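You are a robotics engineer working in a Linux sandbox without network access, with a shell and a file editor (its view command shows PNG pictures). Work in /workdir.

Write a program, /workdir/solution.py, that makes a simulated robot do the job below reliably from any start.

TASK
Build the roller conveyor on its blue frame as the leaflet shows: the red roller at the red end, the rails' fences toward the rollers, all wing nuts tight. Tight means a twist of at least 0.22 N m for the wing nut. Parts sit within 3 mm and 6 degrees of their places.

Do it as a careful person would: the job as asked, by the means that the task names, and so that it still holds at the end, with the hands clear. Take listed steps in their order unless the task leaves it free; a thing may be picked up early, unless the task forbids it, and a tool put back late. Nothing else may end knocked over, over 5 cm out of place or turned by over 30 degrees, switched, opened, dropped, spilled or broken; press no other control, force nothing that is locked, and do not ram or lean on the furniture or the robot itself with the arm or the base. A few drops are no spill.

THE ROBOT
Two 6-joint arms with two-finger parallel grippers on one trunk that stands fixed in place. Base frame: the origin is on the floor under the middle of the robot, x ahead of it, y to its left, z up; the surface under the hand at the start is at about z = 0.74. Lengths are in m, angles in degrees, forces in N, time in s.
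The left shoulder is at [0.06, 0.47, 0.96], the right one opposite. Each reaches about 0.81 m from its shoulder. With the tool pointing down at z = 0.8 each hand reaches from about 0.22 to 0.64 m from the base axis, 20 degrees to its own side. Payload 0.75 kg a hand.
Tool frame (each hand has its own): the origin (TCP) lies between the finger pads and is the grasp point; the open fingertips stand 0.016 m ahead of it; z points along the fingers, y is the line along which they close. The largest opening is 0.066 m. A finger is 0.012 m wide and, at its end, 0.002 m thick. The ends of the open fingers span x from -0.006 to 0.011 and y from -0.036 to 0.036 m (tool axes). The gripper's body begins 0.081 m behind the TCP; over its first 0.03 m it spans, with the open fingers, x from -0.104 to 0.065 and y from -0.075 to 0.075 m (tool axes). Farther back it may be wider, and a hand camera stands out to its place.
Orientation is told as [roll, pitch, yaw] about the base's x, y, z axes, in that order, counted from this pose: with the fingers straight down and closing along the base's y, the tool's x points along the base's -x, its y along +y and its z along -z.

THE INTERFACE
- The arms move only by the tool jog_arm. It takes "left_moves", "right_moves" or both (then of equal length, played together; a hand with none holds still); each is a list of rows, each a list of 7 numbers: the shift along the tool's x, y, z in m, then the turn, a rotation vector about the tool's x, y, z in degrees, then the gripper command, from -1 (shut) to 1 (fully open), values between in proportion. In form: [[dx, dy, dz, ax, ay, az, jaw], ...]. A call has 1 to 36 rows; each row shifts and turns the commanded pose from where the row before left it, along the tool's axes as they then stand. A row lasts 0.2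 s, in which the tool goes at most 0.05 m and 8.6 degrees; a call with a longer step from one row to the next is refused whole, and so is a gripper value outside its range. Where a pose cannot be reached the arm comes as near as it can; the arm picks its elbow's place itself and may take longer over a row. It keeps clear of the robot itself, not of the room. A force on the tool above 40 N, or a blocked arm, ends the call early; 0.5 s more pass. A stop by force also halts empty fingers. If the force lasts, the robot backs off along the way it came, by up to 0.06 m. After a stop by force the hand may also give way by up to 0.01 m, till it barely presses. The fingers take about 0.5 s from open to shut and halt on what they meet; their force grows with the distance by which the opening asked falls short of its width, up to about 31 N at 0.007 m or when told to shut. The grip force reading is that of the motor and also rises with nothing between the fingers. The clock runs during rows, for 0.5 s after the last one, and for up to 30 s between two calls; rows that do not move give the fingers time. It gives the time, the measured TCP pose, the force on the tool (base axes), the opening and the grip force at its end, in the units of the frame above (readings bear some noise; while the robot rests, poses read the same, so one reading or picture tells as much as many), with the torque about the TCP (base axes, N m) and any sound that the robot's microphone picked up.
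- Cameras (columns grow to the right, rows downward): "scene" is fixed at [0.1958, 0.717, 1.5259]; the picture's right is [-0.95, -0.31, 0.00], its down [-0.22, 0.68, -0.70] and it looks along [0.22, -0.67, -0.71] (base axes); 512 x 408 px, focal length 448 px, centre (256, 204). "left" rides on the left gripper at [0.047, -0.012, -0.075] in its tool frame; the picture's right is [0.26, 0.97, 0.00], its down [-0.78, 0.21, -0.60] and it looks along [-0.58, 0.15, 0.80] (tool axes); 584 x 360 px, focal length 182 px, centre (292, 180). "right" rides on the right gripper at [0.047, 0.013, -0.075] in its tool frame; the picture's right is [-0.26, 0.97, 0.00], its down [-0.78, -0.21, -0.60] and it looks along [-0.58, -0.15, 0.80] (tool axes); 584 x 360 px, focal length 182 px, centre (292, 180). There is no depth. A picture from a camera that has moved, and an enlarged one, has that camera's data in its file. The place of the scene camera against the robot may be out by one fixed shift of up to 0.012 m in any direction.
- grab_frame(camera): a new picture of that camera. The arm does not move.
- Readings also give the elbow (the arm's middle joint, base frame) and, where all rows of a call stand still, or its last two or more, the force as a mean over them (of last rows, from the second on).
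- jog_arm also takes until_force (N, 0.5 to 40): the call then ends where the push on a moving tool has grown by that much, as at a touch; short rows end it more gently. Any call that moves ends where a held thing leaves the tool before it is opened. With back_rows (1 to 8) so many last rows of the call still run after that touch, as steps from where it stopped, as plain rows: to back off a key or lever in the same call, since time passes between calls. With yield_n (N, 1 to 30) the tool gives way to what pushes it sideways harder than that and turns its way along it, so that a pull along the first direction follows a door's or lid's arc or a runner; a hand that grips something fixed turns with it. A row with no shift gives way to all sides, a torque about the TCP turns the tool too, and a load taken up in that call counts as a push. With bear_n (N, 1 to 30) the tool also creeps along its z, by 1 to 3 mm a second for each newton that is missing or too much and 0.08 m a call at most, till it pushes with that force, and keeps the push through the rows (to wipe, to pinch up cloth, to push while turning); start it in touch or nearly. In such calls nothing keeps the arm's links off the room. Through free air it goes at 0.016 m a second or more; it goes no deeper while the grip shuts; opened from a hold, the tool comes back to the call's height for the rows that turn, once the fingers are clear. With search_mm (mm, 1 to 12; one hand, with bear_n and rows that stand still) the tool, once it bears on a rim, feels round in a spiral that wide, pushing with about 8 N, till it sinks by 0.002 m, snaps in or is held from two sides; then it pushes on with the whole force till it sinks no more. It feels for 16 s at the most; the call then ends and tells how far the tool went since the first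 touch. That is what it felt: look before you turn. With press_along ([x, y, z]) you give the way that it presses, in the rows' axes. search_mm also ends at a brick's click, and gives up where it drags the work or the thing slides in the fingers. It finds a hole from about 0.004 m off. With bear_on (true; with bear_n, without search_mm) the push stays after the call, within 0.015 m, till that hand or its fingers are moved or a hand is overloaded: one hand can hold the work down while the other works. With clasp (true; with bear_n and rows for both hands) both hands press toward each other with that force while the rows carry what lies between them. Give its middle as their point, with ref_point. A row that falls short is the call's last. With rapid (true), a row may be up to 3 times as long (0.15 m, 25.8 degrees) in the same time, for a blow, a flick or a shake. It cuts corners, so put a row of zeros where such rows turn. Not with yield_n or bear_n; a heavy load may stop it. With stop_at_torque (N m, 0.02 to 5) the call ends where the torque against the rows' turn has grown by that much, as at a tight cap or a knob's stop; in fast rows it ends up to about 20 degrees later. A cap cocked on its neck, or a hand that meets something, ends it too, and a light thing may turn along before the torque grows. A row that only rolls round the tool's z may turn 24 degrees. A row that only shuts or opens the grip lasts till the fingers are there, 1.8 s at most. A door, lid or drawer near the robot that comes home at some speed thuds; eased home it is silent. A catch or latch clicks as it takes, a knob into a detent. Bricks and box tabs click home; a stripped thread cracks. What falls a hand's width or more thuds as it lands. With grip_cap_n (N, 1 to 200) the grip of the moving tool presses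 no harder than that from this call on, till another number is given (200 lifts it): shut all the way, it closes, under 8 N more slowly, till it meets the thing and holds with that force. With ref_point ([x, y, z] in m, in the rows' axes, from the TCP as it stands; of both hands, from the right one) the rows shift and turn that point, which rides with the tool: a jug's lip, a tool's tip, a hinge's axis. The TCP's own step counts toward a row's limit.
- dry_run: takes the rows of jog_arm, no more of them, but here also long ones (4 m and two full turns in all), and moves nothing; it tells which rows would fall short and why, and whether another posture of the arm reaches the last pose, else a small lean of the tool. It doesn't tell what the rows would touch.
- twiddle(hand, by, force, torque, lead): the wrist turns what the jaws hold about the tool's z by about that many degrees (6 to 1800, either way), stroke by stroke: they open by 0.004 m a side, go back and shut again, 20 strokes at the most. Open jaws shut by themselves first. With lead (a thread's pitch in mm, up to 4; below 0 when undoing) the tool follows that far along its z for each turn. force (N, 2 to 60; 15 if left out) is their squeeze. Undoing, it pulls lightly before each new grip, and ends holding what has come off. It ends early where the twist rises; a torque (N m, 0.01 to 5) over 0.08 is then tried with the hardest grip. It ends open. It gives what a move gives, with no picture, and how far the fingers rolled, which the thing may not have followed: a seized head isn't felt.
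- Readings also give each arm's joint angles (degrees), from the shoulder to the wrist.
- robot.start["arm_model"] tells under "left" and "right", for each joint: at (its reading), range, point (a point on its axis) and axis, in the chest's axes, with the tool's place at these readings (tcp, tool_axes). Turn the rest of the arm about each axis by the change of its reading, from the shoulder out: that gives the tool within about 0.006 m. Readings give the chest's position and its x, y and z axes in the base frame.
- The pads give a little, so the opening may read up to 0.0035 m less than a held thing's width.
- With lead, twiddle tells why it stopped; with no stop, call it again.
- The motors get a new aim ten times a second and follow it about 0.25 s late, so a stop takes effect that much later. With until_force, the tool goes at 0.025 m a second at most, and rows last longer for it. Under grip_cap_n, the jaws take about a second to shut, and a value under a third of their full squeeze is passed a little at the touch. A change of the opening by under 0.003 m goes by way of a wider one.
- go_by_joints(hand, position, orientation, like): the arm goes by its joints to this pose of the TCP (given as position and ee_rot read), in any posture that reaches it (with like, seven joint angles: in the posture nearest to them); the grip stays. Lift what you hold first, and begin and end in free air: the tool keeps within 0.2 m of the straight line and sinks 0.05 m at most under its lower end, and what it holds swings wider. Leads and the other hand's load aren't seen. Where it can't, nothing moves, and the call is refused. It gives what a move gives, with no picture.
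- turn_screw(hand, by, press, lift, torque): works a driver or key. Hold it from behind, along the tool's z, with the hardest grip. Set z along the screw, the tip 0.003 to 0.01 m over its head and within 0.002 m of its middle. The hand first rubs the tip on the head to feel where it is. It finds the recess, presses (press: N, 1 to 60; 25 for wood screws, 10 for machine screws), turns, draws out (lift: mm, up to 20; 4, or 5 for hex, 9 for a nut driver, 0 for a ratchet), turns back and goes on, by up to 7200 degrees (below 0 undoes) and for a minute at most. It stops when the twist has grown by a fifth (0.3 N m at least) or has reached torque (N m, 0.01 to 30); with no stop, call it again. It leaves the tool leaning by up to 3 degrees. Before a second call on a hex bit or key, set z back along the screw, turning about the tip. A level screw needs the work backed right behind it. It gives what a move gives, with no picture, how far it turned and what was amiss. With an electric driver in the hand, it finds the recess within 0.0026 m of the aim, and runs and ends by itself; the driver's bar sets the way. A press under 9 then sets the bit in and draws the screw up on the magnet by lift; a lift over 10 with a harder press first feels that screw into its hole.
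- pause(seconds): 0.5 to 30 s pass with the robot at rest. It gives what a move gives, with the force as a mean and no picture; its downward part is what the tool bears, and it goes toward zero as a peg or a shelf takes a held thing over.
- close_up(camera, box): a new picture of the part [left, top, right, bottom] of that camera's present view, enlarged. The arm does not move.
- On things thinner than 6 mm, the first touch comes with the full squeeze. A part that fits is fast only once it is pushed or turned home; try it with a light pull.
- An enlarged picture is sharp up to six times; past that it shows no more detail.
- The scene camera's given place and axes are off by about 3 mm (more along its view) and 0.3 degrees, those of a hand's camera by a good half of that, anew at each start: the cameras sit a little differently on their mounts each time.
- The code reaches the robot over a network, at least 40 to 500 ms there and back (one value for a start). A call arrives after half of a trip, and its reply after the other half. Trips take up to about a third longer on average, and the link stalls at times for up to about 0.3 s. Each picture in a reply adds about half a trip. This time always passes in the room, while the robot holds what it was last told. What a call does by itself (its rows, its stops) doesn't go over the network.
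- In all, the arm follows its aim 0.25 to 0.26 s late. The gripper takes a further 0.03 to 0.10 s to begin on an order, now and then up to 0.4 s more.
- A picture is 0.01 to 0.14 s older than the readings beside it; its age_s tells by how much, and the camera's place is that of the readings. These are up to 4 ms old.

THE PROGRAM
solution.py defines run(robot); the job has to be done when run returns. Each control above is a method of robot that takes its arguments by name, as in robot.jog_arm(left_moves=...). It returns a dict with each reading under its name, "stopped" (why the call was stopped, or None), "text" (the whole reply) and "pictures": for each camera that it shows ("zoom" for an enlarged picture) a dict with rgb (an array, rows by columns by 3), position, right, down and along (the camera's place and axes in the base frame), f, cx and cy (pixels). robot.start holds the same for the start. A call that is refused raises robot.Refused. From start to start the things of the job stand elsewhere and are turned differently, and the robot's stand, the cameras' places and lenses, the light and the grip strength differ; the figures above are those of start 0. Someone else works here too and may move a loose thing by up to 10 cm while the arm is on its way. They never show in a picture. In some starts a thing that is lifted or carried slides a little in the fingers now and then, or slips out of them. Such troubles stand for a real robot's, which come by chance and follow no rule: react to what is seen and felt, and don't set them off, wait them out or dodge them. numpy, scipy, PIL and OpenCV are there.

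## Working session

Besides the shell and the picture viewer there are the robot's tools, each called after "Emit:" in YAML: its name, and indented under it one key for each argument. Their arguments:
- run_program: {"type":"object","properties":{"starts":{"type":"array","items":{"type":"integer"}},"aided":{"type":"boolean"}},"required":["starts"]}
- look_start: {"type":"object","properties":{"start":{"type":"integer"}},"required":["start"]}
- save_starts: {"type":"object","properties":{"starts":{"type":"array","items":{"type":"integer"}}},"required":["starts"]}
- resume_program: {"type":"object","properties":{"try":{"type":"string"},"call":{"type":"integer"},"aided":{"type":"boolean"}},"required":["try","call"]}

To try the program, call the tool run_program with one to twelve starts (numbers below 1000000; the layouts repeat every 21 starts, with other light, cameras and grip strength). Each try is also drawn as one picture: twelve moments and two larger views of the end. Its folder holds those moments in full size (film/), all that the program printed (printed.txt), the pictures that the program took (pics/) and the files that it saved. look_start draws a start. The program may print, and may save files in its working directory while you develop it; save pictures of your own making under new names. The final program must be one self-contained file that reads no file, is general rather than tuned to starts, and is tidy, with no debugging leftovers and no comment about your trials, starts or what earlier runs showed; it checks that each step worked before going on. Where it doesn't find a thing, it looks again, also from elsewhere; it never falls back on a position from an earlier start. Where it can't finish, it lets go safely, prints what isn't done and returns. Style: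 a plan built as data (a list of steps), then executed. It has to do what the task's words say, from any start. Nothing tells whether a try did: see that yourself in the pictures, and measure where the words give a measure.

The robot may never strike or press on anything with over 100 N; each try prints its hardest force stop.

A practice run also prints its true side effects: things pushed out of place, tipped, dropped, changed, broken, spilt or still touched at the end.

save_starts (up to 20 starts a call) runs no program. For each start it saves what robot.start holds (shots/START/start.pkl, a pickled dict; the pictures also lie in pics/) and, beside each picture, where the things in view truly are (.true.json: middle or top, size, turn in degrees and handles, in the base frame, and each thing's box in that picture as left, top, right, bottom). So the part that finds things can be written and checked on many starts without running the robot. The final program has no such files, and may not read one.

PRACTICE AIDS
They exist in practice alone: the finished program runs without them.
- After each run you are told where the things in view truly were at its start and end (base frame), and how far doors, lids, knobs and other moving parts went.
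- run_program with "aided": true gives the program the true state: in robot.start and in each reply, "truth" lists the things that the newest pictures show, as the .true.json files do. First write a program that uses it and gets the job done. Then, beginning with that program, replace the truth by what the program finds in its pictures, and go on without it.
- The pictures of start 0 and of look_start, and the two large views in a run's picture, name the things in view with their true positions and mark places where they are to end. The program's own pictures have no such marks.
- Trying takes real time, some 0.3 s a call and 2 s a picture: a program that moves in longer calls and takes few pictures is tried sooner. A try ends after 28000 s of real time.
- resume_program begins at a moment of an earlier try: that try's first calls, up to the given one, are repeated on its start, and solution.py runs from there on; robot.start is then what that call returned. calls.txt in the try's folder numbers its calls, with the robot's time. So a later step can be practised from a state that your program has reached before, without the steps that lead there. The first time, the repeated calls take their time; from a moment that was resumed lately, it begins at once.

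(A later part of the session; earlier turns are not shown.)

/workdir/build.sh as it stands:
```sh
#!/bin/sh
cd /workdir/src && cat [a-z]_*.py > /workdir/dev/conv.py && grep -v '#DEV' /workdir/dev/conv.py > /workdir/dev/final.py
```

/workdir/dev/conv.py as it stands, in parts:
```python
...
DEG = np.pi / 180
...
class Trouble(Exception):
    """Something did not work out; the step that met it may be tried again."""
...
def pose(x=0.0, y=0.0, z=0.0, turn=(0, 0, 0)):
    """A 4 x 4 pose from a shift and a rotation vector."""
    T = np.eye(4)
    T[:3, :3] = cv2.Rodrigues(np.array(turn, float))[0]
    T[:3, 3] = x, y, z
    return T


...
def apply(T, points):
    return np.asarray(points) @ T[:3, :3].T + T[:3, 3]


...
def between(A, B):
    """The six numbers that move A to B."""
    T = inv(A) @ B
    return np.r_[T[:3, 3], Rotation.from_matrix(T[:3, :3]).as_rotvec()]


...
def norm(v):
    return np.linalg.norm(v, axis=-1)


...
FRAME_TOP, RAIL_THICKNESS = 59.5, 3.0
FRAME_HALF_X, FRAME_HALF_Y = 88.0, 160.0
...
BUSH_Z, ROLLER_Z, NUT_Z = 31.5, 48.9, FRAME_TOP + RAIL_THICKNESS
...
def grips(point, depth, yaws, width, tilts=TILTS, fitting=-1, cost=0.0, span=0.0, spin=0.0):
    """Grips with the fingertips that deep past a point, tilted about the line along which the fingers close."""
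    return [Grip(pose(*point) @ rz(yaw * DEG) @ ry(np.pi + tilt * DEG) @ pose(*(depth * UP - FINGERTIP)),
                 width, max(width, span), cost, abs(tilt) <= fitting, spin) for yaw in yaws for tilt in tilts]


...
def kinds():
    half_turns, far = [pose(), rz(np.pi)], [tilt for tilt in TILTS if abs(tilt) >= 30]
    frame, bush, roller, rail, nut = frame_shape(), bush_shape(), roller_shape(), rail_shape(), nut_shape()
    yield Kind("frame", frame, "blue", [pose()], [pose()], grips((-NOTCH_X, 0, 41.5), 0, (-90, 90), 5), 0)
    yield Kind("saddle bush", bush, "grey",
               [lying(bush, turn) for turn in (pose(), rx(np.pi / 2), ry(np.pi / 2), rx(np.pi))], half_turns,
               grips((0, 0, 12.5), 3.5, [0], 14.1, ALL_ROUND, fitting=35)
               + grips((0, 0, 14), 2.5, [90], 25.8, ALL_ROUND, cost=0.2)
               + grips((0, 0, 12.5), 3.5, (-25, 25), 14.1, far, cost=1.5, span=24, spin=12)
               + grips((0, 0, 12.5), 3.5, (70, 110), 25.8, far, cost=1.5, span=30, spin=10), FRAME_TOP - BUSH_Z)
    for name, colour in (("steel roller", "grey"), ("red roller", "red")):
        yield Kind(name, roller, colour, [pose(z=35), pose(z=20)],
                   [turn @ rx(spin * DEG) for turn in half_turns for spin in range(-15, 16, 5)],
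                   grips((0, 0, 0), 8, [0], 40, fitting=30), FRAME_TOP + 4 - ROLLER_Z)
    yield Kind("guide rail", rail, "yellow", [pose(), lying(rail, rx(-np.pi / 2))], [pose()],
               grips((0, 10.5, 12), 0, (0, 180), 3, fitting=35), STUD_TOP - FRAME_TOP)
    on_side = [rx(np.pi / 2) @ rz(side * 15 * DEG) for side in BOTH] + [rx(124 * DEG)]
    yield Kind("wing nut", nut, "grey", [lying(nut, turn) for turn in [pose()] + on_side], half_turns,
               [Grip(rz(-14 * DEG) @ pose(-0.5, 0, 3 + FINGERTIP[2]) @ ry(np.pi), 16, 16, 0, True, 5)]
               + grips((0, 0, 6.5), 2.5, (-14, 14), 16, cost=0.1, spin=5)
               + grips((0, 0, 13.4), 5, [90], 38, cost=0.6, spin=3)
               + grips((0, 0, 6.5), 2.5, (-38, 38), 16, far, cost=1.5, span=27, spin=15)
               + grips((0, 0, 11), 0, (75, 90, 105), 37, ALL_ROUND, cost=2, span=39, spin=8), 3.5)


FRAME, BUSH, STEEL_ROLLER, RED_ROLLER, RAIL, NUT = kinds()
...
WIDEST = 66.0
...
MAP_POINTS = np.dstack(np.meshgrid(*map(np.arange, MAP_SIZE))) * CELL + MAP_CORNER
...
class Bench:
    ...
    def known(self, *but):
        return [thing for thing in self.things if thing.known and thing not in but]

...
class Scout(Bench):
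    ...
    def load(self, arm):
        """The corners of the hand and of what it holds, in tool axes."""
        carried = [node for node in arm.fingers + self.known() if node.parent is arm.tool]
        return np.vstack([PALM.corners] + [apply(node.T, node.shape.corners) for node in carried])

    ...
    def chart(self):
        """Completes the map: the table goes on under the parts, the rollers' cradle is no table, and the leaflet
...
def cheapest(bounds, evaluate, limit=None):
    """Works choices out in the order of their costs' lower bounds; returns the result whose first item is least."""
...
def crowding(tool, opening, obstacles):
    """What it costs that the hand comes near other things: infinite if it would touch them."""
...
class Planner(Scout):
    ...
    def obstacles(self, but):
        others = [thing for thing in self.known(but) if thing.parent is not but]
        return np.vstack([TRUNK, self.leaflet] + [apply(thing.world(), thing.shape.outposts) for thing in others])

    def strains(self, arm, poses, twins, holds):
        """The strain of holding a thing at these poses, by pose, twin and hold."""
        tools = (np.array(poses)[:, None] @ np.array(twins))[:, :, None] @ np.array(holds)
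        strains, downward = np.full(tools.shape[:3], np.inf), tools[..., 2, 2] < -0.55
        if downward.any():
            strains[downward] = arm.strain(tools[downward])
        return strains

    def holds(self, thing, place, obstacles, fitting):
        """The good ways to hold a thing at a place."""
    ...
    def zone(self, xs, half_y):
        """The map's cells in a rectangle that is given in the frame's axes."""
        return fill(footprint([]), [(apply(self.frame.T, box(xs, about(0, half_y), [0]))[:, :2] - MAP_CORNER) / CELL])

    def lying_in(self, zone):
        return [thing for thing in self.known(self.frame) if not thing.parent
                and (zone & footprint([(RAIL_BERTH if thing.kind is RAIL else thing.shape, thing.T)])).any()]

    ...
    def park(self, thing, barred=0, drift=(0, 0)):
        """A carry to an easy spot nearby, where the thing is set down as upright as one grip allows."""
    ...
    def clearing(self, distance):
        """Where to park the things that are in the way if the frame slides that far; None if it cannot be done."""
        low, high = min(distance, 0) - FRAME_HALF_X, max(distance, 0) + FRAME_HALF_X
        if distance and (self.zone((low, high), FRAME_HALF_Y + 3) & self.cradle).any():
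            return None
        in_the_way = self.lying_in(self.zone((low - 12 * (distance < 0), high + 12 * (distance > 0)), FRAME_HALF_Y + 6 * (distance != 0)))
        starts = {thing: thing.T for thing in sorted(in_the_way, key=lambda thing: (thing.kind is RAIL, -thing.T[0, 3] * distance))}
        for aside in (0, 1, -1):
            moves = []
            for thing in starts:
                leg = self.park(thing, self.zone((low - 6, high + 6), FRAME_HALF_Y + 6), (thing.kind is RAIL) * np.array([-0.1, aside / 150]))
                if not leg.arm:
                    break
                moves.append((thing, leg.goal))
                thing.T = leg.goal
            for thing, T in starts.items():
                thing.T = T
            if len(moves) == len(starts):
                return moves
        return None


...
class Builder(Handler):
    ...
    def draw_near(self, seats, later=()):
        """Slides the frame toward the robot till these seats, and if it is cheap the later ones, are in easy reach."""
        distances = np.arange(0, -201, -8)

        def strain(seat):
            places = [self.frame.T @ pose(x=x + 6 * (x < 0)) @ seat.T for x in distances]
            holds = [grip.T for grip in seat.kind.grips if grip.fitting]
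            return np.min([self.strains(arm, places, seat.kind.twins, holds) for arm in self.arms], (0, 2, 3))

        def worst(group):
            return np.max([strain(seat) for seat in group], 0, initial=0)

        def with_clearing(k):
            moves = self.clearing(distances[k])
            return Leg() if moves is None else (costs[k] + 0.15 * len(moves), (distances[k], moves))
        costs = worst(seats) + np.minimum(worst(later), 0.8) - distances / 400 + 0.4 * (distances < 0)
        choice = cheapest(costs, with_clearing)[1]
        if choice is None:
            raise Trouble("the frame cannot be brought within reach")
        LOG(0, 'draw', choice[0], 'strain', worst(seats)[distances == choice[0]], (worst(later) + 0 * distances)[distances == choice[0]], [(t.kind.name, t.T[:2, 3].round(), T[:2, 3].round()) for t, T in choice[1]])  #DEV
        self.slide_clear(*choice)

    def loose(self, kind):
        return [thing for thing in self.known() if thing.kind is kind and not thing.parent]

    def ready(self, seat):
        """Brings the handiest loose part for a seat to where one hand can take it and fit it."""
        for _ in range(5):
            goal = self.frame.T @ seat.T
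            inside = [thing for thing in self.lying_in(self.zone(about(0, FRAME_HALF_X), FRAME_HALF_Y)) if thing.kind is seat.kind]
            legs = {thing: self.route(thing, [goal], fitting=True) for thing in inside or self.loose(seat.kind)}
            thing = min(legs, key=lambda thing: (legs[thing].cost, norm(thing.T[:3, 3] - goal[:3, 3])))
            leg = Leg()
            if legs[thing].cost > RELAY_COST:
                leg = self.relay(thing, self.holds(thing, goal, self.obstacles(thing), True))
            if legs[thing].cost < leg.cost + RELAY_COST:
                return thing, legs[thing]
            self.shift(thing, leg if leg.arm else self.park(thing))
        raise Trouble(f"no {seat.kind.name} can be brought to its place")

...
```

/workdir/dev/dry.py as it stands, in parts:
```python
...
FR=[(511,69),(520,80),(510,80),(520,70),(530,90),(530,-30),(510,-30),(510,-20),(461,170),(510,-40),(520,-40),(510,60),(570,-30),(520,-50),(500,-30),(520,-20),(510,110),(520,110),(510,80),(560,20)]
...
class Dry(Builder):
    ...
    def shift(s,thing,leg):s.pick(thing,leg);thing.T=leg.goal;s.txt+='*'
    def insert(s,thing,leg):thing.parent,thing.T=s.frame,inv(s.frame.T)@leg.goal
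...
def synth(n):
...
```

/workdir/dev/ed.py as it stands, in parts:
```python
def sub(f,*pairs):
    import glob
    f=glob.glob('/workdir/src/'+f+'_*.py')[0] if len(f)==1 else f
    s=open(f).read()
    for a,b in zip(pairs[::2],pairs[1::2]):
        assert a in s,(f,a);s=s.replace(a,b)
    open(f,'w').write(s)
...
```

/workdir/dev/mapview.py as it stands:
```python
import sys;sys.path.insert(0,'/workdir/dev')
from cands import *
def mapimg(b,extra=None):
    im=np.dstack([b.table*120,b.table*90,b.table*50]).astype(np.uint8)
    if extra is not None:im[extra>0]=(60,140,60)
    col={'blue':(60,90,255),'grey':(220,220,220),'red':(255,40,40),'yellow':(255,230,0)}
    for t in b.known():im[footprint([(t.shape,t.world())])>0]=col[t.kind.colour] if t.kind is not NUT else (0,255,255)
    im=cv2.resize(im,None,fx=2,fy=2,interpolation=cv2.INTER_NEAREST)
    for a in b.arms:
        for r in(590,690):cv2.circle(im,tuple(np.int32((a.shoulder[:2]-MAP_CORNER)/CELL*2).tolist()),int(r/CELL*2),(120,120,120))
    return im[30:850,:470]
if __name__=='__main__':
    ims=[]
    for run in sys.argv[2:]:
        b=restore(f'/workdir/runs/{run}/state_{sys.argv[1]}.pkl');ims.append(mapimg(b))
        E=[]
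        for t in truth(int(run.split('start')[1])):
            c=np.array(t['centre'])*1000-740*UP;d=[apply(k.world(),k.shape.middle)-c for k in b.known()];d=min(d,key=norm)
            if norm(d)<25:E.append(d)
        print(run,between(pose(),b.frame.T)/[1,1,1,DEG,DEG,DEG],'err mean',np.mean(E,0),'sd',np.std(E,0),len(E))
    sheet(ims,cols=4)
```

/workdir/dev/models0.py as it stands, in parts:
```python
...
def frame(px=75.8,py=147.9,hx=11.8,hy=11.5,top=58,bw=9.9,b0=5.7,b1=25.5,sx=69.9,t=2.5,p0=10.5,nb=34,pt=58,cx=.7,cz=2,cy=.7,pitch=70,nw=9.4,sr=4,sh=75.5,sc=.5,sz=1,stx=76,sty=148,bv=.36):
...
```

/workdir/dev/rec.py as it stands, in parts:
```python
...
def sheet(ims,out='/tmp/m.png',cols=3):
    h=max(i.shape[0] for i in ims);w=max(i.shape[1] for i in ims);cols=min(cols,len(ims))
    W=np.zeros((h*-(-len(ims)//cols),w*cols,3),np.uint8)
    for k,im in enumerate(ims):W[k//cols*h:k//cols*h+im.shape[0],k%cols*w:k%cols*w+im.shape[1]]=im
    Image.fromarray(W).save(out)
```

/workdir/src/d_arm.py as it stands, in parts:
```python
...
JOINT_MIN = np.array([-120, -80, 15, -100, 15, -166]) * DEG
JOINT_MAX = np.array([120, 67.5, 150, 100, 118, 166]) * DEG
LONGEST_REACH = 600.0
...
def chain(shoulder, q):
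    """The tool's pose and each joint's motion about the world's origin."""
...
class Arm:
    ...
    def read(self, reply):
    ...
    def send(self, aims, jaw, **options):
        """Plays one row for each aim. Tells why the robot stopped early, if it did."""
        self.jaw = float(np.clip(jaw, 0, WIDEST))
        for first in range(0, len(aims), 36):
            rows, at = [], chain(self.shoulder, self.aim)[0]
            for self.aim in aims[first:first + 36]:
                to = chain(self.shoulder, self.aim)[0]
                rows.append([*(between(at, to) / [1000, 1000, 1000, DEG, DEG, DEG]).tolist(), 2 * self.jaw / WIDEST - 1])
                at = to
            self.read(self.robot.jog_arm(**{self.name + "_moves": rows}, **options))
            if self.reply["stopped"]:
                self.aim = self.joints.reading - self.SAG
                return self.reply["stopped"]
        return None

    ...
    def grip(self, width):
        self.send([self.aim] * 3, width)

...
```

```bash
cd /workdir && cat dev/harness.py dev/dry.py dev/ed.py lg.sh
```

```text
"""dev only: logging hooks, state snapshots"""
import os,sys,pickle,builtins,time,io
import numpy as np,cv2
cv2.setNumThreads(1)
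import conv
from conv import *
from rec import Rec
np.set_printoptions(precision=2,suppress=True,linewidth=250)
class G:rec=None;f=None;level=0
def LOG(level,*a):
    s=' '.join('%.2f'%x if isinstance(x,(float,np.floating)) else str(np.array(x,float)) if isinstance(x,tuple) else str(x) for x in a)
    if G.rec:print(f'{level} {G.rec.n} {G.rec.__dict__.get("clock",0):.0f}s','  '*level+s,file=G.f,flush=True)
    elif level<=G.level:print('  '*level+s)
SHAPES={k.name:k.shape for k in KIT};SHAPES.update(f0=FINGERS[0],f1=FINGERS[1])
def sname(s):return next(k for k,v in SHAPES.items() if v is s)
def NOTE(_kind,**kw):
    if 'blockers' in kw:kw['blockers']=[(sname(s),T) for s,T in kw['blockers']]
    if G.rec:G.rec.put((_kind,G.rec.n,kw,None))
def SEEN(b,arm,node,expected,cov,seen):
    d=between(expected,seen.T);n=sname(node.shape)
    LOG(1,'see',n,'q',float(seen.quality),'sh',float(seen.share),'chi %.0f'%(d@np.linalg.solve(cov,d)),d[:3].round(1),(d[3:]/DEG).round(1))
    NOTE('fit',tag=n,kind=n,T=seen.T,T0=expected,quality=seen.quality,blockers=b.blockers(arm,node),held=node.parent is arm.tool)
builtins.LOG,builtins.NOTE,builtins.SEEN=LOG,NOTE,SEEN
def ids():return {**{'k'+k.name:k for k in KIT},'kFR':FRAME_WITH_RAILS,**{'s'+k:v for k,v in SHAPES.items()}}
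def save(obj,name):
    rev={id(v):k for k,v in ids().items()}
    class P(pickle.Pickler):
        def persistent_id(s,o):return 'robot' if isinstance(o,Rec) else rev.get(id(o))
    with open(name,'wb') as f:P(f).dump(obj)
def restore(name):
    class U(pickle.Unpickler):
        def persistent_load(s,k):return G.rec if k=='robot' else ids()[k]
    return U(open(name,'rb')).load()
def begin(robot):
    G.rec=Rec(robot);G.f=open('log.txt','w');return G.rec
def SAVE(b,tag):
    if G.rec:save(b,f'state_{tag}.pkl');LOG(0,'STATE',tag,time.strftime('%T'))
builtins.SAVE=SAVE
def SAVE(b,tag):
    if G.rec:save(b,f'state_{tag}.pkl' if tag!='held' else f'state_held{G.rec.n}.pkl');LOG(0,'STATE',tag,time.strftime('%T'))
builtins.SAVE=SAVE
def steps(b,first=0,last=99,attempts=3):
    try:
        for k,step in list(enumerate(PLAN))[first:last]:
            for attempt in range(attempts):
                LOG(0,'STEP',k,step.text,attempt)
                try:
                    if k:b.recover()
                    step.action(b,*step.arguments);SAVE(b,k);break
                except Trouble as t:LOG(0,'TROUBLE',t)
            else:print('gave up at',k,step.text);return
    finally:SAVE(b,'end')
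"""dry.py [-v] N|RUN ... : plans the whole job offline on synthetic layouts"""
import sys;sys.path.insert(0,'/workdir/dev')
from mapview import *
FR=[(511,69),(520,80),(510,80),(520,70),(530,90),(530,-30),(510,-30),(510,-20),(461,170),(510,-40),(520,-40),(510,60),(570,-30),(520,-50),(500,-30),(520,-20),(510,110),(520,110),(510,80),(560,20)]
ims=[]
class Dry(Builder):
    random=np.random.default_rng(0);variety=0
    def occupant(s,seat):return None
    def pick(s,thing,leg):
        if not leg.arm:raise Trouble('no grip %s %s'%(thing.kind.name,thing.T[:2,3]))
        l=[round(np.arccos(-(thing.T@leg.hold)[2,2])/DEG),round(np.arccos(-(leg.goal@leg.hold)[2,2])/DEG)]
        LOG(0,'pick',thing.kind.name,thing.T[:2,3].round(),leg.arm.name,leg.cost,'lean',l,'w',leg.grip.width,leg.grip.cost,'to',leg.goal[:2,3].round())
        s.txt+=f' {thing.kind.name.split()[-1][:2]}{leg.arm.name[0].upper()}{l[0]}'+(f'/{l[1]}' if l[0]!=l[1] else '')+'!'*(leg.grip.cost>1)
    def shift(s,thing,leg):s.pick(thing,leg);thing.T=leg.goal;s.txt+='*'
    def insert(s,thing,leg):thing.parent,thing.T=s.frame,inv(s.frame.T)@leg.goal
    start_nut=insert
    def tighten(s,t):pass
    def slide_frame(s,d):
        if any(t.kind is RAIL and t.parent for t in s.things):s.frame.kind=FRAME_WITH_RAILS
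        leg=s.route(s.frame,[s.frame.T@pose(x=d)])
        s.frame.T=s.frame.T@pose(x=d);s.txt+=f' <{d:.0f} c{leg.cost:.1f}>'
        if not s.shown:ims.append(cv2.resize(mapimg(s),None,fx=.55,fy=.55,interpolation=cv2.INTER_AREA));s.shown=1
def synth(n):
    b=restore('/workdir/runs/012_start0/state_survey.pkl');x,y=FR[n];b.frame.T=pose(x,y);rng=np.random.default_rng(n)
    for t in b.things[1:]:t.known=False
    K={'saddle bush':BUSH,'steel roller':STEEL_ROLLER,'brake roller':RED_ROLLER,'guide rail':RAIL,'wing nut':NUT}
    for t in truth(n):
        k=K[t['name']];th=b.missing(k)[0];th.known=True
        th.T=pose(*np.array(t['centre'][:2])*1000)@rz((t['yaw']+(180 if k is RAIL else 90 if 'roller' in k.name else 0))*DEG)@k.rests[0]
    for th in b.missing(RED_ROLLER):
        R=sorted([t for t in b.known() if t.kind is STEEL_ROLLER],key=lambda t:t.T[0,3]);th.T=(R[0].T+R[1].T)/2;th.known=True
    for th in b.missing(NUT):
        while 1:
            p=np.array([x+rng.uniform(-220,140),y+rng.uniform(-420,-190)])
            if min(t.shape.distance(apply(inv(t.T),[[*p,5]]))[0] for t in b.known())>38:break
        th.T=pose(*p)@rz(rng.uniform(0,3.14));th.known=True
    P=MAP_POINTS-[x,y]
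    b.table=np.uint8((P[...,0]>-264)&(P[...,1]>-440)&~((P[...,0]>max([135]+[t.T[0,3]-x+25 for t in b.known() if abs(t.T[1,3]-y)<235]))&(abs(P[...,1])<215)))
    return b
if __name__=='__main__':
  G.level=0 if '-v' in sys.argv else -1
  for r in [a for a in sys.argv[1:] if a!='-v']:
    b=synth(int(r)) if r.isdigit() else restore(f'/workdir/runs/{r}/state_survey.pkl');b.__class__=Dry;b.chart();t=time.time();b.txt='';b.shown=0;b.home=b.frame.T[:3,3]
    try:
        for st in PLAN[1:]:st.action(b,*st.arguments)
    except Trouble as e:b.txt+=f' TROUBLE {e}'
    print(r,'%.0fs'%(time.time()-t),b.txt,flush=True)
  if ims:sheet(ims,'/tmp/dry%s.png'%sys.argv[-1],cols=7)
def sub(f,*pairs):
    import glob
    f=glob.glob('/workdir/src/'+f+'_*.py')[0] if len(f)==1 else f
    s=open(f).read()
    for a,b in zip(pairs[::2],pairs[1::2]):
        assert a in s,(f,a);s=s.replace(a,b)
    open(f,'w').write(s)
def span(f,a,b,new):
    import glob
    f=glob.glob('/workdir/src/'+f+'_*.py')[0]
    s=open(f).read();i=s.index(a);j=s.index(b,i+1) if b else len(s)
    open(f,'w').write(s[:i]+new+s[j:])
#!/bin/sh
grep -v STATE /workdir/runs/$1/log.txt | grep -E "^0|identify.* 0\.[6-9].*sh|q 0\.[1-5]${2:+|$2}" | grep -v "STEP.* 0$" | sed 's/np.float64//g;s/  */ /g;s/saddle //;s/guide //;s/array//g'| cut -c3-170
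```

```bash
cd /workdir && export OMP_NUM_THREADS=1 OPENBLAS_NUM_THREADS=1 && ./build.sh && cat dev/rec.py dev/mapview.py && (timeout 500 python dev/dry.py -v 2 & timeout 500 python dev/dry.py 3 13; wait)
```

```text
"""dev only: records calls, replays logs"""
import pickle, glob, os, time, numpy as np
from PIL import Image
class Rec:
    def __init__(s,robot):
        s.robot=robot;s.start=robot.start;s.Refused=robot.Refused;s.n=0;s.f=open('calls.pkl','wb')
        s.put(('start',0,{},robot.start))
    def put(s,e):pickle.dump(e,s.f);s.f.flush()
    def note(s,kind,**kw):s.put((kind,s.n,kw,None))
    def __getattr__(s,name):
        if name.startswith('__'):raise AttributeError(name)
        def call(**kw):
            r=getattr(s.robot,name)(**kw);s.n+=1
            if 'clock' in r:s.clock=r['clock']
            lean={k:v for k,v in r.items() if k!='pictures'}
            lean['pictures']={c:{k:v for k,v in p.items() if k!='rgb'} for c,p in (r.get('pictures') or {}).items()}
            s.put((name,s.n,kw,lean));return r
        return call
def load(run):
    L=[];f=open(f'/workdir/runs/{run}/calls.pkl','rb')
    while 1:
        try:L.append(pickle.load(f))
        except Exception:return L
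def rgb(run,n):
    if run not in _idx:
        fs=sorted(glob.glob(f'/workdir/runs/{run}/pics/*.png'),key=lambda f:int(os.path.basename(f).split('_')[0]))
        ns=[e[1] for e in load(run) if e[0] in('grab_frame','close_up')]
        _idx[run]=dict(zip(ns[::-1],fs[::-1]))
    return np.array(Image.open(_idx[run][n]).convert('RGB'))
_idx={}
def picture(run,e):
    return {**list(e[3]['pictures'].values())[0],'rgb':rgb(run,e[1])}
def sheet(ims,out='/tmp/m.png',cols=3):
    h=max(i.shape[0] for i in ims);w=max(i.shape[1] for i in ims);cols=min(cols,len(ims))
    W=np.zeros((h*-(-len(ims)//cols),w*cols,3),np.uint8)
    for k,im in enumerate(ims):W[k//cols*h:k//cols*h+im.shape[0],k%cols*w:k%cols*w+im.shape[1]]=im
    Image.fromarray(W).save(out)
import sys;sys.path.insert(0,'/workdir/dev')
from cands import *
def mapimg(b,extra=None):
    im=np.dstack([b.table*120,b.table*90,b.table*50]).astype(np.uint8)
    if extra is not None:im[extra>0]=(60,140,60)
    col={'blue':(60,90,255),'grey':(220,220,220),'red':(255,40,40),'yellow':(255,230,0)}
    for t in b.known():im[footprint([(t.shape,t.world())])>0]=col[t.kind.colour] if t.kind is not NUT else (0,255,255)
    im=cv2.resize(im,None,fx=2,fy=2,interpolation=cv2.INTER_NEAREST)
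    for a in b.arms:
        for r in(590,690):cv2.circle(im,tuple(np.int32((a.shoulder[:2]-MAP_CORNER)/CELL*2).tolist()),int(r/CELL*2),(120,120,120))
    return im[30:850,:470]
if __name__=='__main__':
    ims=[]
    for run in sys.argv[2:]:
        b=restore(f'/workdir/runs/{run}/state_{sys.argv[1]}.pkl');ims.append(mapimg(b))
        E=[]
        for t in truth(int(run.split('start')[1])):
            c=np.array(t['centre'])*1000-740*UP;d=[apply(k.world(),k.shape.middle)-c for k in b.known()];d=min(d,key=norm)
            if norm(d)<25:E.append(d)
        print(run,between(pose(),b.frame.T)/[1,1,1,DEG,DEG,DEG],'err mean',np.mean(E,0),'sd',np.std(E,0),len(E))
    sheet(ims,cols=4)
3 4s  raL0* <-64 c0.1> buR0 buR20 buR15 TROUBLE no grip saddle bush [645. -82.]
draw -80 strain [1.03] [inf] [('guide rail', array([375.,  94.]), array([270.,  96.]))]
pick guide rail [375.  94.] left 0.02 lean [0, 0] w 3 0.00 to [270.  96.]
pick saddle bush [ 432. -223.] right 0.01 lean [0, 0] w 14.10 0.00 to [360. -25.]
pick saddle bush [ 484. -296.] right 1.41 lean [20, 20] w 14.10 0.00 to [500. -25.]
pick saddle bush [ 297. -150.] right 0.45 lean [10, 10] w 14.10 0.00 to [360.  45.]
pick saddle bush [ 286. -109.] right 1.16 lean [0, 0] w 14.10 0.00 to [ 282. -102.]
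pick saddle bush [ 282. -102.] left 1.09 lean [20, 20] w 14.10 0.00 to [500.  45.]
pick saddle bush [ 353. -292.] right 2.02 lean [25, 25] w 14.10 0.00 to [360. 115.]
2 6s  raL0* <-80 c0.0> buR0 buR20 buR10 buR0* buL20 buR25 TROUBLE no grip saddle bush [655. -37.]
13 5s  raR0* <-64 c0.2> buR0 buR5 buR0 buR15 buR5 buR25 TROUBLE no grip saddle bush [ 644. -110.]
```

```bash
cd /workdir && export OMP_NUM_THREADS=1 OPENBLAS_NUM_THREADS=1 && cat > /tmp/fb.py <<'E'
import sys;sys.path.insert(0,'/workdir/dev')
from dry import *
G.level=-1
for n in (2,3,13):
    b=synth(n);b.__class__=Dry;b.chart();b.txt='';b.shown=1
    far=max(b.loose(BUSH),key=lambda t:min(norm(t.T[:2,3]-a.shoulder[:2]) for a in b.arms))
    print(n,far.T[:2,3],between(pose(),far.T)[5]/DEG,[norm(far.T[:2,3]-a.shoulder[:2]) for a in b.arms],'frame',b.frame.T[:2,3])
    T0=b.frame.T
    for d in (0,-64,-80,-100,-130,-160):
        b.frame.T=T0@pose(x=d)
        ob=b.obstacles(far)
        H=b.holds(far,far.T,ob,False)
        print('  ',d,[(l.arm.name,round(l.cost,1),l.grip.width,l.grip.cost,round(np.arccos(-(far.T@l.hold)[2,2])/DEG)) for l in H])
    for arm in b.arms:
      for g in BUSH.grips:
        for tw in BUSH.twins:
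            tool=far.T@tw@g.T
            s=b.strains(arm,[far.T],[tw],[g.T]).ravel()[0]
            if np.isfinite(s):
                b.frame.T=T0@pose(x=-80)
                print('     ',arm.name,g.width,g.cost,round(np.arccos(-tool[2,2])/DEG),round(s,1),'palm z',apply(tool,PALM.corners)[:,2].min().round(),'fz',min(apply(tool@pose(y=sd*(g.span+12)/2),f.corners)[:,2].min() for sd,f in zip(BOTH,FINGERS)).round(1),'leaf',crowding(tool,g.span+12,b.leaflet),'frame',crowding(tool,g.span+12,apply(b.frame.T,FRAME.shape.outposts)))
E
python /tmp/fb.py
```

```text
2 [655. -37.] -24.0 [np.float64(735.8763483086), np.float64(781.7122232637788)] frame [510.  80.]
   0 []
   -64 []
   -80 []
   -100 []
   -130 []
   -160 []
3 [645. -82.] -78.99999999999999 [np.float64(701.9750707824317), np.float64(804.3189665798016)] frame [520.  70.]
   0 []
   -64 []
   -80 []
   -100 [('right', np.float64(3.2), 25.8, 0.2, 40)]
   -130 [('right', np.float64(3.2), 25.8, 0.2, 45), ('right', np.float64(2.6), 25.8, 0.2, 40), ('right', np.float64(4.1), 25.8, 1.5, 45), ('right', np.float64(3.5), 25.8, 1.5, 40), ('right', np.float64(3.6), 25.8, 1.5, 35)]
   -160 [('right', np.float64(3.2), 25.8, 0.2, 45), ('right', np.float64(2.6), 25.8, 0.2, 40), ('right', np.float64(4.1), 25.8, 1.5, 45), ('right', np.float64(3.5), 25.8, 1.5, 40), ('right', np.float64(3.6), 25.8, 1.5, 35)]
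      right 25.8 0.2 50 2.9 palm z 15.0 fz 8.4 leaf 0.0 frame inf
      right 25.8 0.2 45 2.5 palm z 24.0 fz 8.6 leaf 0.0 frame inf
      right 25.8 0.2 40 2.4 palm z 32.0 fz 8.8 leaf 0.0 frame inf
      right 25.8 0.2 40 2.4 palm z 18.0 fz 8.7 leaf 0.0 frame inf
      right 25.8 0.2 45 2.5 palm z 5.0 fz 8.6 leaf 0.0 frame inf
      right 25.8 0.2 50 2.9 palm z -7.0 fz 8.4 leaf inf frame inf
      right 25.8 1.5 45 2.3 palm z 21.0 fz 6.4 leaf 0.0 frame inf
      right 25.8 1.5 40 2.0 palm z 30.0 fz 6.5 leaf 0.0 frame inf
      right 25.8 1.5 35 2.1 palm z 38.0 fz 6.7 leaf 0.0 frame inf
13 [ 644. -110.] -78.0 [np.float64(686.0437303845871), np.float64(823.0771531272144)] frame [520. -50.]
   0 []
   -64 []
   -80 [('right', np.float64(2.4), 25.8, 0.2, 35), ('right', np.float64(2.2), 25.8, 0.2, 30), ('right', np.float64(3.9), 25.8, 1.5, 30)]
   -100 [('right', np.float64(2.1), 25.8, 0.2, 40), ('right', np.float64(2.0), 25.8, 0.2, 35), ('right', np.float64(2.2), 25.8, 0.2, 30), ('right', np.float64(3.9), 25.8, 1.5, 40), ('right', np.float64(3.1), 25.8, 1.5, 35), ('right', np.float64(3.2), 25.8, 1.5, 30)]
   -130 [('right', np.float64(3.0), 25.8, 0.2, 50), ('right', np.float64(2.5), 25.8, 0.2, 45), ('right', np.float64(2.1), 25.8, 0.2, 40), ('right', np.float64(2.0), 25.8, 0.2, 35), ('right', np.float64(2.2), 25.8, 0.2, 30), ('right', np.float64(2.1), 25.8, 0.2, 30), ('right', np.float64(2.9), 25.8, 0.2, 35), ('right', np.float64(4.7), 25.8, 1.5, 50), ('right', np.float64(3.3), 25.8, 1.5, 40), ('right', np.float64(3.1), 25.8, 1.5, 35), ('right', np.float64(3.2), 25.8, 1.5, 30)]
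   -160 [('right', np.float64(3.0), 25.8, 0.2, 50), ('right', np.float64(2.5), 25.8, 0.2, 45), ('right', np.float64(2.1), 25.8, 0.2, 40), ('right', np.float64(2.0), 25.8, 0.2, 35), ('right', np.float64(2.2), 25.8, 0.2, 30), ('right', np.float64(2.1), 25.8, 0.2, 30), ('right', np.float64(2.0), 25.8, 0.2, 35), ('right', np.float64(2.2), 25.8, 0.2, 40), ('right', np.float64(2.6), 25.8, 0.2, 45), ('right', np.float64(4.7), 25.8, 1.5, 50), ('right', np.float64(3.3), 25.8, 1.5, 40), ('right', np.float64(3.1), 25.8, 1.5, 35), ('right', np.float64(3.2), 25.8, 1.5, 30)]
      right 25.8 0.2 50 2.8 palm z 15.0 fz 8.4 leaf 0.0 frame inf
      right 25.8 0.2 45 2.3 palm z 24.0 fz 8.6 leaf 0.0 frame inf
      right 25.8 0.2 40 1.9 palm z 32.0 fz 8.8 leaf 0.0 frame inf
      right 25.8 0.2 35 1.8 palm z 40.0 fz 9.0 leaf 0.0 frame 0.39365134
      right 25.8 0.2 30 2.0 palm z 48.0 fz 9.2 leaf 0.0 frame 0.0
      right 25.8 0.2 30 1.9 palm z 43.0 fz 9.2 leaf 0.0 frame inf
      right 25.8 0.2 35 1.8 palm z 30.0 fz 9.0 leaf 0.0 frame inf
      right 25.8 0.2 40 2.0 palm z 18.0 fz 8.7 leaf 0.0 frame inf
      right 25.8 0.2 45 2.4 palm z 5.0 fz 8.6 leaf 0.0 frame inf
      right 25.8 0.2 50 2.9 palm z -7.0 fz 8.4 leaf inf frame inf
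      right 25.8 1.5 50 3.2 palm z 13.0 fz 6.3 leaf 0.0 frame inf
      right 25.8 1.5 50 3.2 palm z -9.0 fz 6.3 leaf inf frame inf
      right 25.8 1.5 40 1.8 palm z 30.0 fz 6.5 leaf 0.0 frame inf
      right 25.8 1.5 35 1.6 palm z 38.0 fz 6.7 leaf 0.0 frame inf
      right 25.8 1.5 30 1.7 palm z 46.0 fz 6.9 leaf 0.0 frame 0.7496516
```

```bash
cd /workdir && export OMP_NUM_THREADS=1 OPENBLAS_NUM_THREADS=1 && python - <<'E'
import pickle,json,glob
s=pickle.load(open('shots/2/start.pkl','rb'))
for j in s['arm_model']['right']['joints'] if 'joints' in s['arm_model']['right'] else [s['arm_model']['right']]:print(j)
print(s['right_joint angles'])
import sys;sys.path.insert(0,'/workdir/dev')
from dry import *
for n in range(20):
    b=synth(n)
    L=sorted([(round(min(norm(t.T[:2,3]-a.shoulder[:2]) for a in b.arms)),t.kind.name[-4:],t.T[:2,3].round().tolist()) for t in b.known(b.frame)])[-2:]
    print(n,FR[n],L)
E
ls runs; ls shots | wc -l
```

```text
{'at': [51.94, 16.54, 0.0, 72.37, 0.02, 92.42, 51.66], 'range': [[-175.0, 175.0], [-104.0, 70.0], [0.0, 0.0], [2.0, 178.0], [-175.0, 175.0], [-105.0, 126.0], [-175.0, 175.0]], 'point': [[0.06, -0.47, -0.0481], [0.06, -0.47, 0.0], [0.06, -0.47, 0.0], [0.1478, -0.3578, 0.2706], [0.2711, -0.2004, 0.2745], [0.3328, -0.1217, 0.2764], [0.3312, -0.1235, 0.1717]], 'axis': [[0.0, 0.0, 1.0], [-0.7873, 0.6165, 0.0], [0.0, 0.0, 0.0], [-0.7873, 0.6165, 0.0], [0.6164, 0.7872, 0.0191], [-0.7873, 0.6165, 0.0004], [-0.0145, -0.0179, -0.9997]], 'slides': [False, False, False, False, False, False, False], 'tcp': [0.3299, -0.1252, 0.0767], 'tool_axes': [[-0.9999, -0.004, 0.0138], [-0.0042, 0.9998, -0.0178], [-0.0137, -0.0179, -0.9997]]}
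[51.9, 16.5, 0.0, 72.4, 0.0, 92.4, 51.7]
0 (511, 69) [(575, 'bush', [518.0, -123.0]), (623, 'bush', [588.0, -139.0])]
1 (520, 80) [(657, 'bush', [618.0, -124.0]), (693, 'bush', [702.0, -209.0])]
2 (510, 80) [(586, 'bush', [604.0, -251.0]), (736, 'bush', [655.0, -37.0])]
3 (520, 70) [(613, ' nut', [644.0, -285.0]), (702, 'bush', [645.0, -82.0])]
4 (530, 90) [(600, 'bush', [643.0, -330.0]), (666, ' nut', [645.0, -152.0])]
5 (530, -30) [(575, 'bush', [627.0, -372.0]), (578, ' nut', [600.0, -264.0])]
6 (510, -30) [(624, 'bush', [667.0, -327.0]), (649, 'bush', [676.0, -267.0])]
7 (510, -20) [(661, 'bush', [658.0, -188.0]), (700, 'bush', [742.0, -311.0])]
8 (461, 170) [(624, 'bush', [504.0, -32.0]), (652, 'bush', [571.0, -65.0])]
9 (510, -40) [(614, ' nut', [644.0, -280.0]), (665, 'bush', [683.0, -238.0])]
10 (520, -40) [(618, ' nut', [644.0, -270.0]), (694, 'bush', [629.0, -73.0])]
11 (510, 60) [(644, 'bush', [679.0, -292.0]), (725, 'bush', [633.0, 26.0])]
12 (570, -30) [(626, 'bush', [677.0, -367.0]), (648, 'ller', [688.0, 312.0])]
13 (520, -50) [(635, 'bush', [639.0, -209.0]), (686, 'bush', [644.0, -110.0])]
14 (500, -30) [(634, 'bush', [644.0, -223.0]), (680, 'bush', [715.0, -287.0])]
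15 (520, -20) [(589, 'ller', [620.0, 288.0]), (670, 'bush', [634.0, -124.0])]
16 (510, 110) [(614, 'bush', [614.0, -206.0]), (658, 'bush', [620.0, -124.0])]
17 (520, 110) [(612, 'bush', [626.0, -236.0]), (668, 'bush', [675.0, -208.0])]
18 (510, 80) [(589, 'ller', [649.0, 448.0]), (635, ' nut', [639.0, -210.0])]
19 (560, 20) [(621, 'bush', [607.0, -175.0]), (637, ' nut', [674.0, -300.0])]
002_start0
003_start0
004_start0
005_start0
006_start0
007_start0
007_start6
007_start9
008_start14
008_start16
008_start19
008_start2
008_start7
008_start8
009_start0
010_start0
011_start19
011_start8
012_start0
012_start19
012_start6
012_start8
013_start0
014_start0
015_start0
016_start8
017_start8
018_start8
019_start8
20
```

```bash
cd /workdir && export OMP_NUM_THREADS=1 OPENBLAS_NUM_THREADS=1 && python - <<'E'
import sys;sys.path.insert(0,'dev')
from ed import *
sub('b','''               + grips((0, 0, 12.5), 3.5, (-25, 25), 14.1, far, cost=1.5, span=24, spin=12)
               + grips((0, 0, 12.5), 3.5, (70, 110), 25.8, far, cost=1.5, span=30, spin=10), FRAME_TOP - BUSH_Z)''',
'''               + grips((0, 0, 19), 1, (-25, 0, 25), 14.1, far, cost=1.5, span=24, spin=12)
               + grips((0, 0, 19), 1, (70, 90, 110), 25.8, far, cost=1.5, span=30, spin=10), FRAME_TOP - BUSH_Z)''')
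sub('d','''            rows, at = [], chain(self.shoulder, self.aim)[0]
            for self.aim in aims[first:first + 36]:
                to = chain(self.shoulder, self.aim)[0]
                rows.append([*(between(at, to) / [1000, 1000, 1000, DEG, DEG, DEG]).tolist(), 2 * self.jaw / WIDEST - 1])
                at = to
            self.read(self.robot.jog_arm(**{self.name + "_moves": rows}, **options))
''','''            batch = aims[first:first + 36]
            poses = [chain(self.shoulder, aim)[0] for aim in [self.aim] + batch]
            rows = [(between(at, to) / [1000, 1000, 1000, DEG, DEG, DEG]).tolist() + [2 * self.jaw / WIDEST - 1]
                    for at, to in zip(poses, poses[1:])]
            self.read(self.robot.jog_arm(**{self.name + "_moves": rows}, **options))
            self.aim = batch[-1]
''','[120, 67.5,','[120, 68,')
sub('h','''        if distance and (self.zone((low, high), FRAME_HALF_Y + 3) & self.cradle).any():
            return None
''','''        over_edge = self.frame.T[0, 3] + low < MAP_POINTS[self.table > 0][:, 0].min() + 5
        if distance and (over_edge or (self.zone((low, high), FRAME_HALF_Y + 3) & self.cradle).any()):
            return None
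''')
sub('j','''        """Slides the frame toward the robot till these seats, and if it is cheap the later ones, are in easy reach."""
''','''        """Slides the frame toward the robot till these seats and the parts behind it are in reach, and, if that is
        cheap, the later seats too."""
''','''        def with_clearing(k):''','''        def hemmed_in(thing):
            around = [np.vstack([self.leaflet, apply(self.frame.T @ pose(x=x + 12 * (x < 0)), FRAME.shape.outposts)]) for x in distances]
            return [min([8] + [leg.cost for leg in self.holds(thing, thing.T, obstacles, False)]) for obstacles in around]

        def with_clearing(k):''','''        choice = cheapest(''','''        for thing in self.lying_in(self.zone((FRAME_HALF_X, 400), FRAME_HALF_Y + 30)):
            costs += hemmed_in(thing)
        choice = cheapest(''','''            self.shift(thing, leg if leg.arm else self.park(thing))
        raise Trouble(f"no {seat''','''            leg = leg if leg.arm else self.park(thing)
            if leg.arm:
                self.shift(thing, leg)
            else:
                self.draw_near([seat])
        raise Trouble(f"no {seat''')
E
./build.sh; (timeout 560 python dev/dry.py 0 1 2 3 4 5 6 7 8 9 & timeout 560 python dev/dry.py 10 11 12 13 14 15 16 17 18 19; wait) | sort -n
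```

```text
0 10s  raL0* raL0* <-88 c0.1> buR0 buR15 buR10 buR5* buL20 buR20 buR10* buL5 buR20* buL10 buR5* buL5 nuR10* nuL0* nuR10* nuL0* roL0/5 roL0 roL0 roL10/14 raL10 raL0 nuL0 nuL0 <-56 c0.0> nuR0 nuR0 <144 c0.1>
1 14s  raL0* <-72 c0.1> buR0 buR20 buR15 buR20* buL20 buR25 buR20* buL15 buR0* buL20 buR30!* buL5 nuR5* nuL5* nuR15* nuL10* roL5/7 roL0 roL0 roL10/14 raL15 raL0 nuL0 nuL0 <-88 c0.0> nuR0 nuR0 <160 c0.1>
2 13s  raL0* <-80 c0.0> buR0 buR20 buR10 buR0* buL20 buR25 raL10* <-40 c0.0> buR50!* buL0 buR5* buL0 buR10* buL0 nuR5* nuL0* nuL0* nuL0* nuL0* TROUBLE the wing nut cannot be passed to the left hand
3 18s  raL0* <-64 c0.1> buR0 buR20 buR15 raL0* raL0* <-56 c0.0> buR0* buL15 buR20 buR10* buL5 buR5* buL5 buR40* buL10 nuR5* nuL5* nuL0* nuL0* nuL0* TROUBLE the wing nut cannot be passed to the left hand
4 13s  raL0* raL0* <-88 c0.1> buR0 buR20 buR15 buR10* buL20 buR10* buL10 buR10* buL10 buR10* buL15 buR15* buL10 nuR20* nuL5* nuR25* nuL0* roL0/5 roL0 roL5/0 roL10/14 raL10 raL0 nuL0 nuL0 <-80 c0.0> nuR0 nuR0 <168 c0.1>
5 10s  raR0* <-80 c0.5> buR0 buR5 buR0 buR15 buR5 buR30 buR20 buR15* buL20 nuR5* nuL5* nuR20* nuL5* roL10/14* roR18/10* roL15/21 roL5/16 roL7/5 roR0 raR20 raR0 <-48 c0.0> nuL0 nuL15* nuL0 nuR0 nuR0 <128 c0.7>
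6 12s  raR0* <-56 c0.3> buR0 buR5 buR0 buR15 buR5 buR30 buR20 buR20* buL20 nuR5* nuL5* nuR5* nuL5* roL10/14* roR18/15* roL20/25 roL5/16 roL10/5 roR0 raR25 raR0 <-56 c0.0> nuL0 nuL0 nuR0 nuR0 <112 c0.4>
7 11s  raL0* raR0* <-120 c0.4> buR0 buR0 buR0 buR5 buR15 buR25* buL15 buR15* buL0 buR35!* buL0 nuR5* nuL0* nuR5* nuL0* roL5* roR7/5* roL5/16 roL0/5 roL5/0 roR0 raR15 raL0 nuL0 nuL0 nuR0 nuR0 <120 c0.5>
8 24s  raL0* <-72 c0.0> buR10 buL15 buR0* buL0 buL20 buR15* buL0 buR20* buL0 buR5* buL0 buR0* buL0 nuR0* nuR10* roL0 roL0 roL0 roL0 raL0 raL0 nuL0 nuL0 <-88 c0.0> nuR0 nuR15* nuR0 <160 c0.0>
9 11s  raR0* <-48 c0.2> buR0 buR5 buR0 buR15 buR5 buR30 buR20 buR25* buL20 nuR10* nuL5* nuR15* nuL10* roL15/21* roR10* roL25/29 roL10/18 roL5/7 roR0 raR20 raR0 <-72 c0.0> nuL0 nuL0 nuR0 nuR0 <120 c0.3>
10 8s  raL5* raR0* <-120 c0.3> buR0 buR0 buR0 buR5 buR0 buR15 buR10 buR30!* buL5 nuR10* nuL5* nuR15* nuL0* roL5/11* roR7/5* roL10/18 roL0/10 roL0 roR0 raR10 raL5 nuL0 nuL0 nuR0 nuR0 <120 c0.4>
11 8s  raL5* raL5* <-120 c0.1> buR0 buR10 buR5 buR20 buR15 buL45* buL5 buR20* buL0 buR20* buL0 nuR5* nuL0* nuR5* nuL0* roL0/5 roL0 roL0 roL10/14 raL5 raL5 nuL0 nuL0 nuR0 nuR0 <120 c0.1>
12 11s  raR0* raL20* <-120 c1.3> buR0 buR5 buR0 buR15 buR5 buR30 buR25 buR20* buL15 nuR5* nuL5* nuR5* nuL5* roL10/14* roR18/10* roL15/21 roL11/14 roL18/10 roR0 raR20 raL10 <-48 c0.0> nuL0 nuL0 nuR0 nuR0 <168 c1.5>
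13 11s  raR0* <-64 c0.2> buR0 buR5 buR0 buR15 buR5 buR25 buR30!* buL10 buR15* buL20 nuR25* nuR15* nuL5* roL15/18* roR14/10* roL25/29 roL10/18 roL5/7 roR0 raR20 raR0 <-72 c0.0> nuL0 nuL0 nuR0 nuR0 <136 c0.3>
14 14s  raL0* raR0* <-120 c0.2> buR0 buR0 buR0 buR5 buR5 buR20 buR20 buR30 nuR0* nuL0* nuR0* nuL0* roL5/7* roR7/5* roL10/18 roL0/5 roL7/5 roR0 raR0 raL0 nuL0 nuL0 nuR0 nuR0 <120 c0.3>
15 14s  buR0* raR0* raL0* <-120 c0.5> buR0 buR0 buR0 buR10 buR0 buR20 buR15 buR25* buL5 nuR0* nuL0* nuR10* nuL5* roL5/7* roR11/5* roL10/18 roL0/5 roL10/0 roR0 raR15 raL5 nuL0 nuL0 nuR0 nuR0 <120 c0.6>
16 10s  raL0* <-48 c0.0> buR10 buR35 buR20 buL20 buR0* buL5 buR10* buL10 buR0* buL5 buR25* buL10 nuR0* nuL10* nuR0* nuL10* roL0/5 roL0 roL0 roL10/14 raL10 raL0 nuL0 nuL0 <-120 c0.0> nuR0 nuR0 <168 c0.0>
17 13s  raL0* <-72 c0.0> buR5 buR30 buR20 buR0* buL20 buR10* buL10 buR0* buL20 buR0* buL20 buR30* buL15 nuR10* nuL5* nuR10* nuL0* roL0/5 roL0 roL0 roL10/14 raL10 raL0 nuL0 nuL0 <-96 c0.0> nuR0 nuR0 <168 c0.0>
18 13s  buL0* raL0* raL0* <-120 c0.0> buR0 buR15 buR5 buL10 buR20 buR5* buL5 buR5* buL0 buR5* buL0 nuR5* nuL0* nuR20* nuL0* roL0 roL0 roL10/0 roL5/11 raL0 raL0 nuL0 nuL0 nuR0 nuR0 <120 c0.0>
19 15s  nuR10* raL0* raL20* <-120 c1.3> buR0 buR10 buR0 buR20 buR15 buR10* buL20 buR10* buL15 buR10* buL10 nuR10* nuL10* nuR20* nuL5* roL5/16 roL0/5 roL10/0 roL20/25 raL20 raR10 nuL0 nuL0 nuR0 nuR0 <120 c1.5>
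```

```bash
cd /workdir && export OMP_NUM_THREADS=1 OPENBLAS_NUM_THREADS=1 && cat > /tmp/fb.py <<'E'
import sys;sys.path.insert(0,'/workdir/dev')
from dry import *
G.level=-1;I=[]
for n in (2,3):
    b=synth(n);b.__class__=Dry;b.chart();b.txt='';b.shown=1;I.append(mapimg(b))
    for st in PLAN[1:10]:st.action(b,*st.arguments)
    I.append(mapimg(b,b.cradle));G.level=0
    try:PLAN[10].action(b)
    except Trouble as t:print(t)
    G.level=-1
sheet([cv2.resize(i,None,fx=.7,fy=.7,interpolation=cv2.INTER_AREA) for i in I],cols=4)
E
python /tmp/fb.py
```

```text
pick wing nut [ 457. -174.] right 0.41 lean [5, 5] w 16 0.10 to [372.   6.]
pick wing nut [372.   6.] left 0.20 lean [0, 0] w 16 0 to [372.  42.]
pick wing nut [372.  42.] left 0.03 lean [0, 0] w 16 0 to [372.  42.]
pick wing nut [372.  42.] left 0.03 lean [0, 0] w 16 0 to [372.  42.]
pick wing nut [372.  42.] left 0.03 lean [0, 0] w 16 0 to [372.  42.]
the wing nut cannot be passed to the left hand
pick wing nut [ 564. -324.] right 0.82 lean [5, 5] w 16 0.10 to [390.   6.]
pick wing nut [390.   6.] left 0.36 lean [5, 5] w 16 0.10 to [390.  60.]
pick wing nut [390.  60.] left 0.01 lean [0, 0] w 16 0 to [390.  60.]
pick wing nut [390.  60.] left 0.00 lean [0, 0] w 16 0 to [390.  60.]
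pick wing nut [390.  60.] left 0.00 lean [0, 0] w 16 0 to [390.  60.]
the wing nut cannot be passed to the left hand
```

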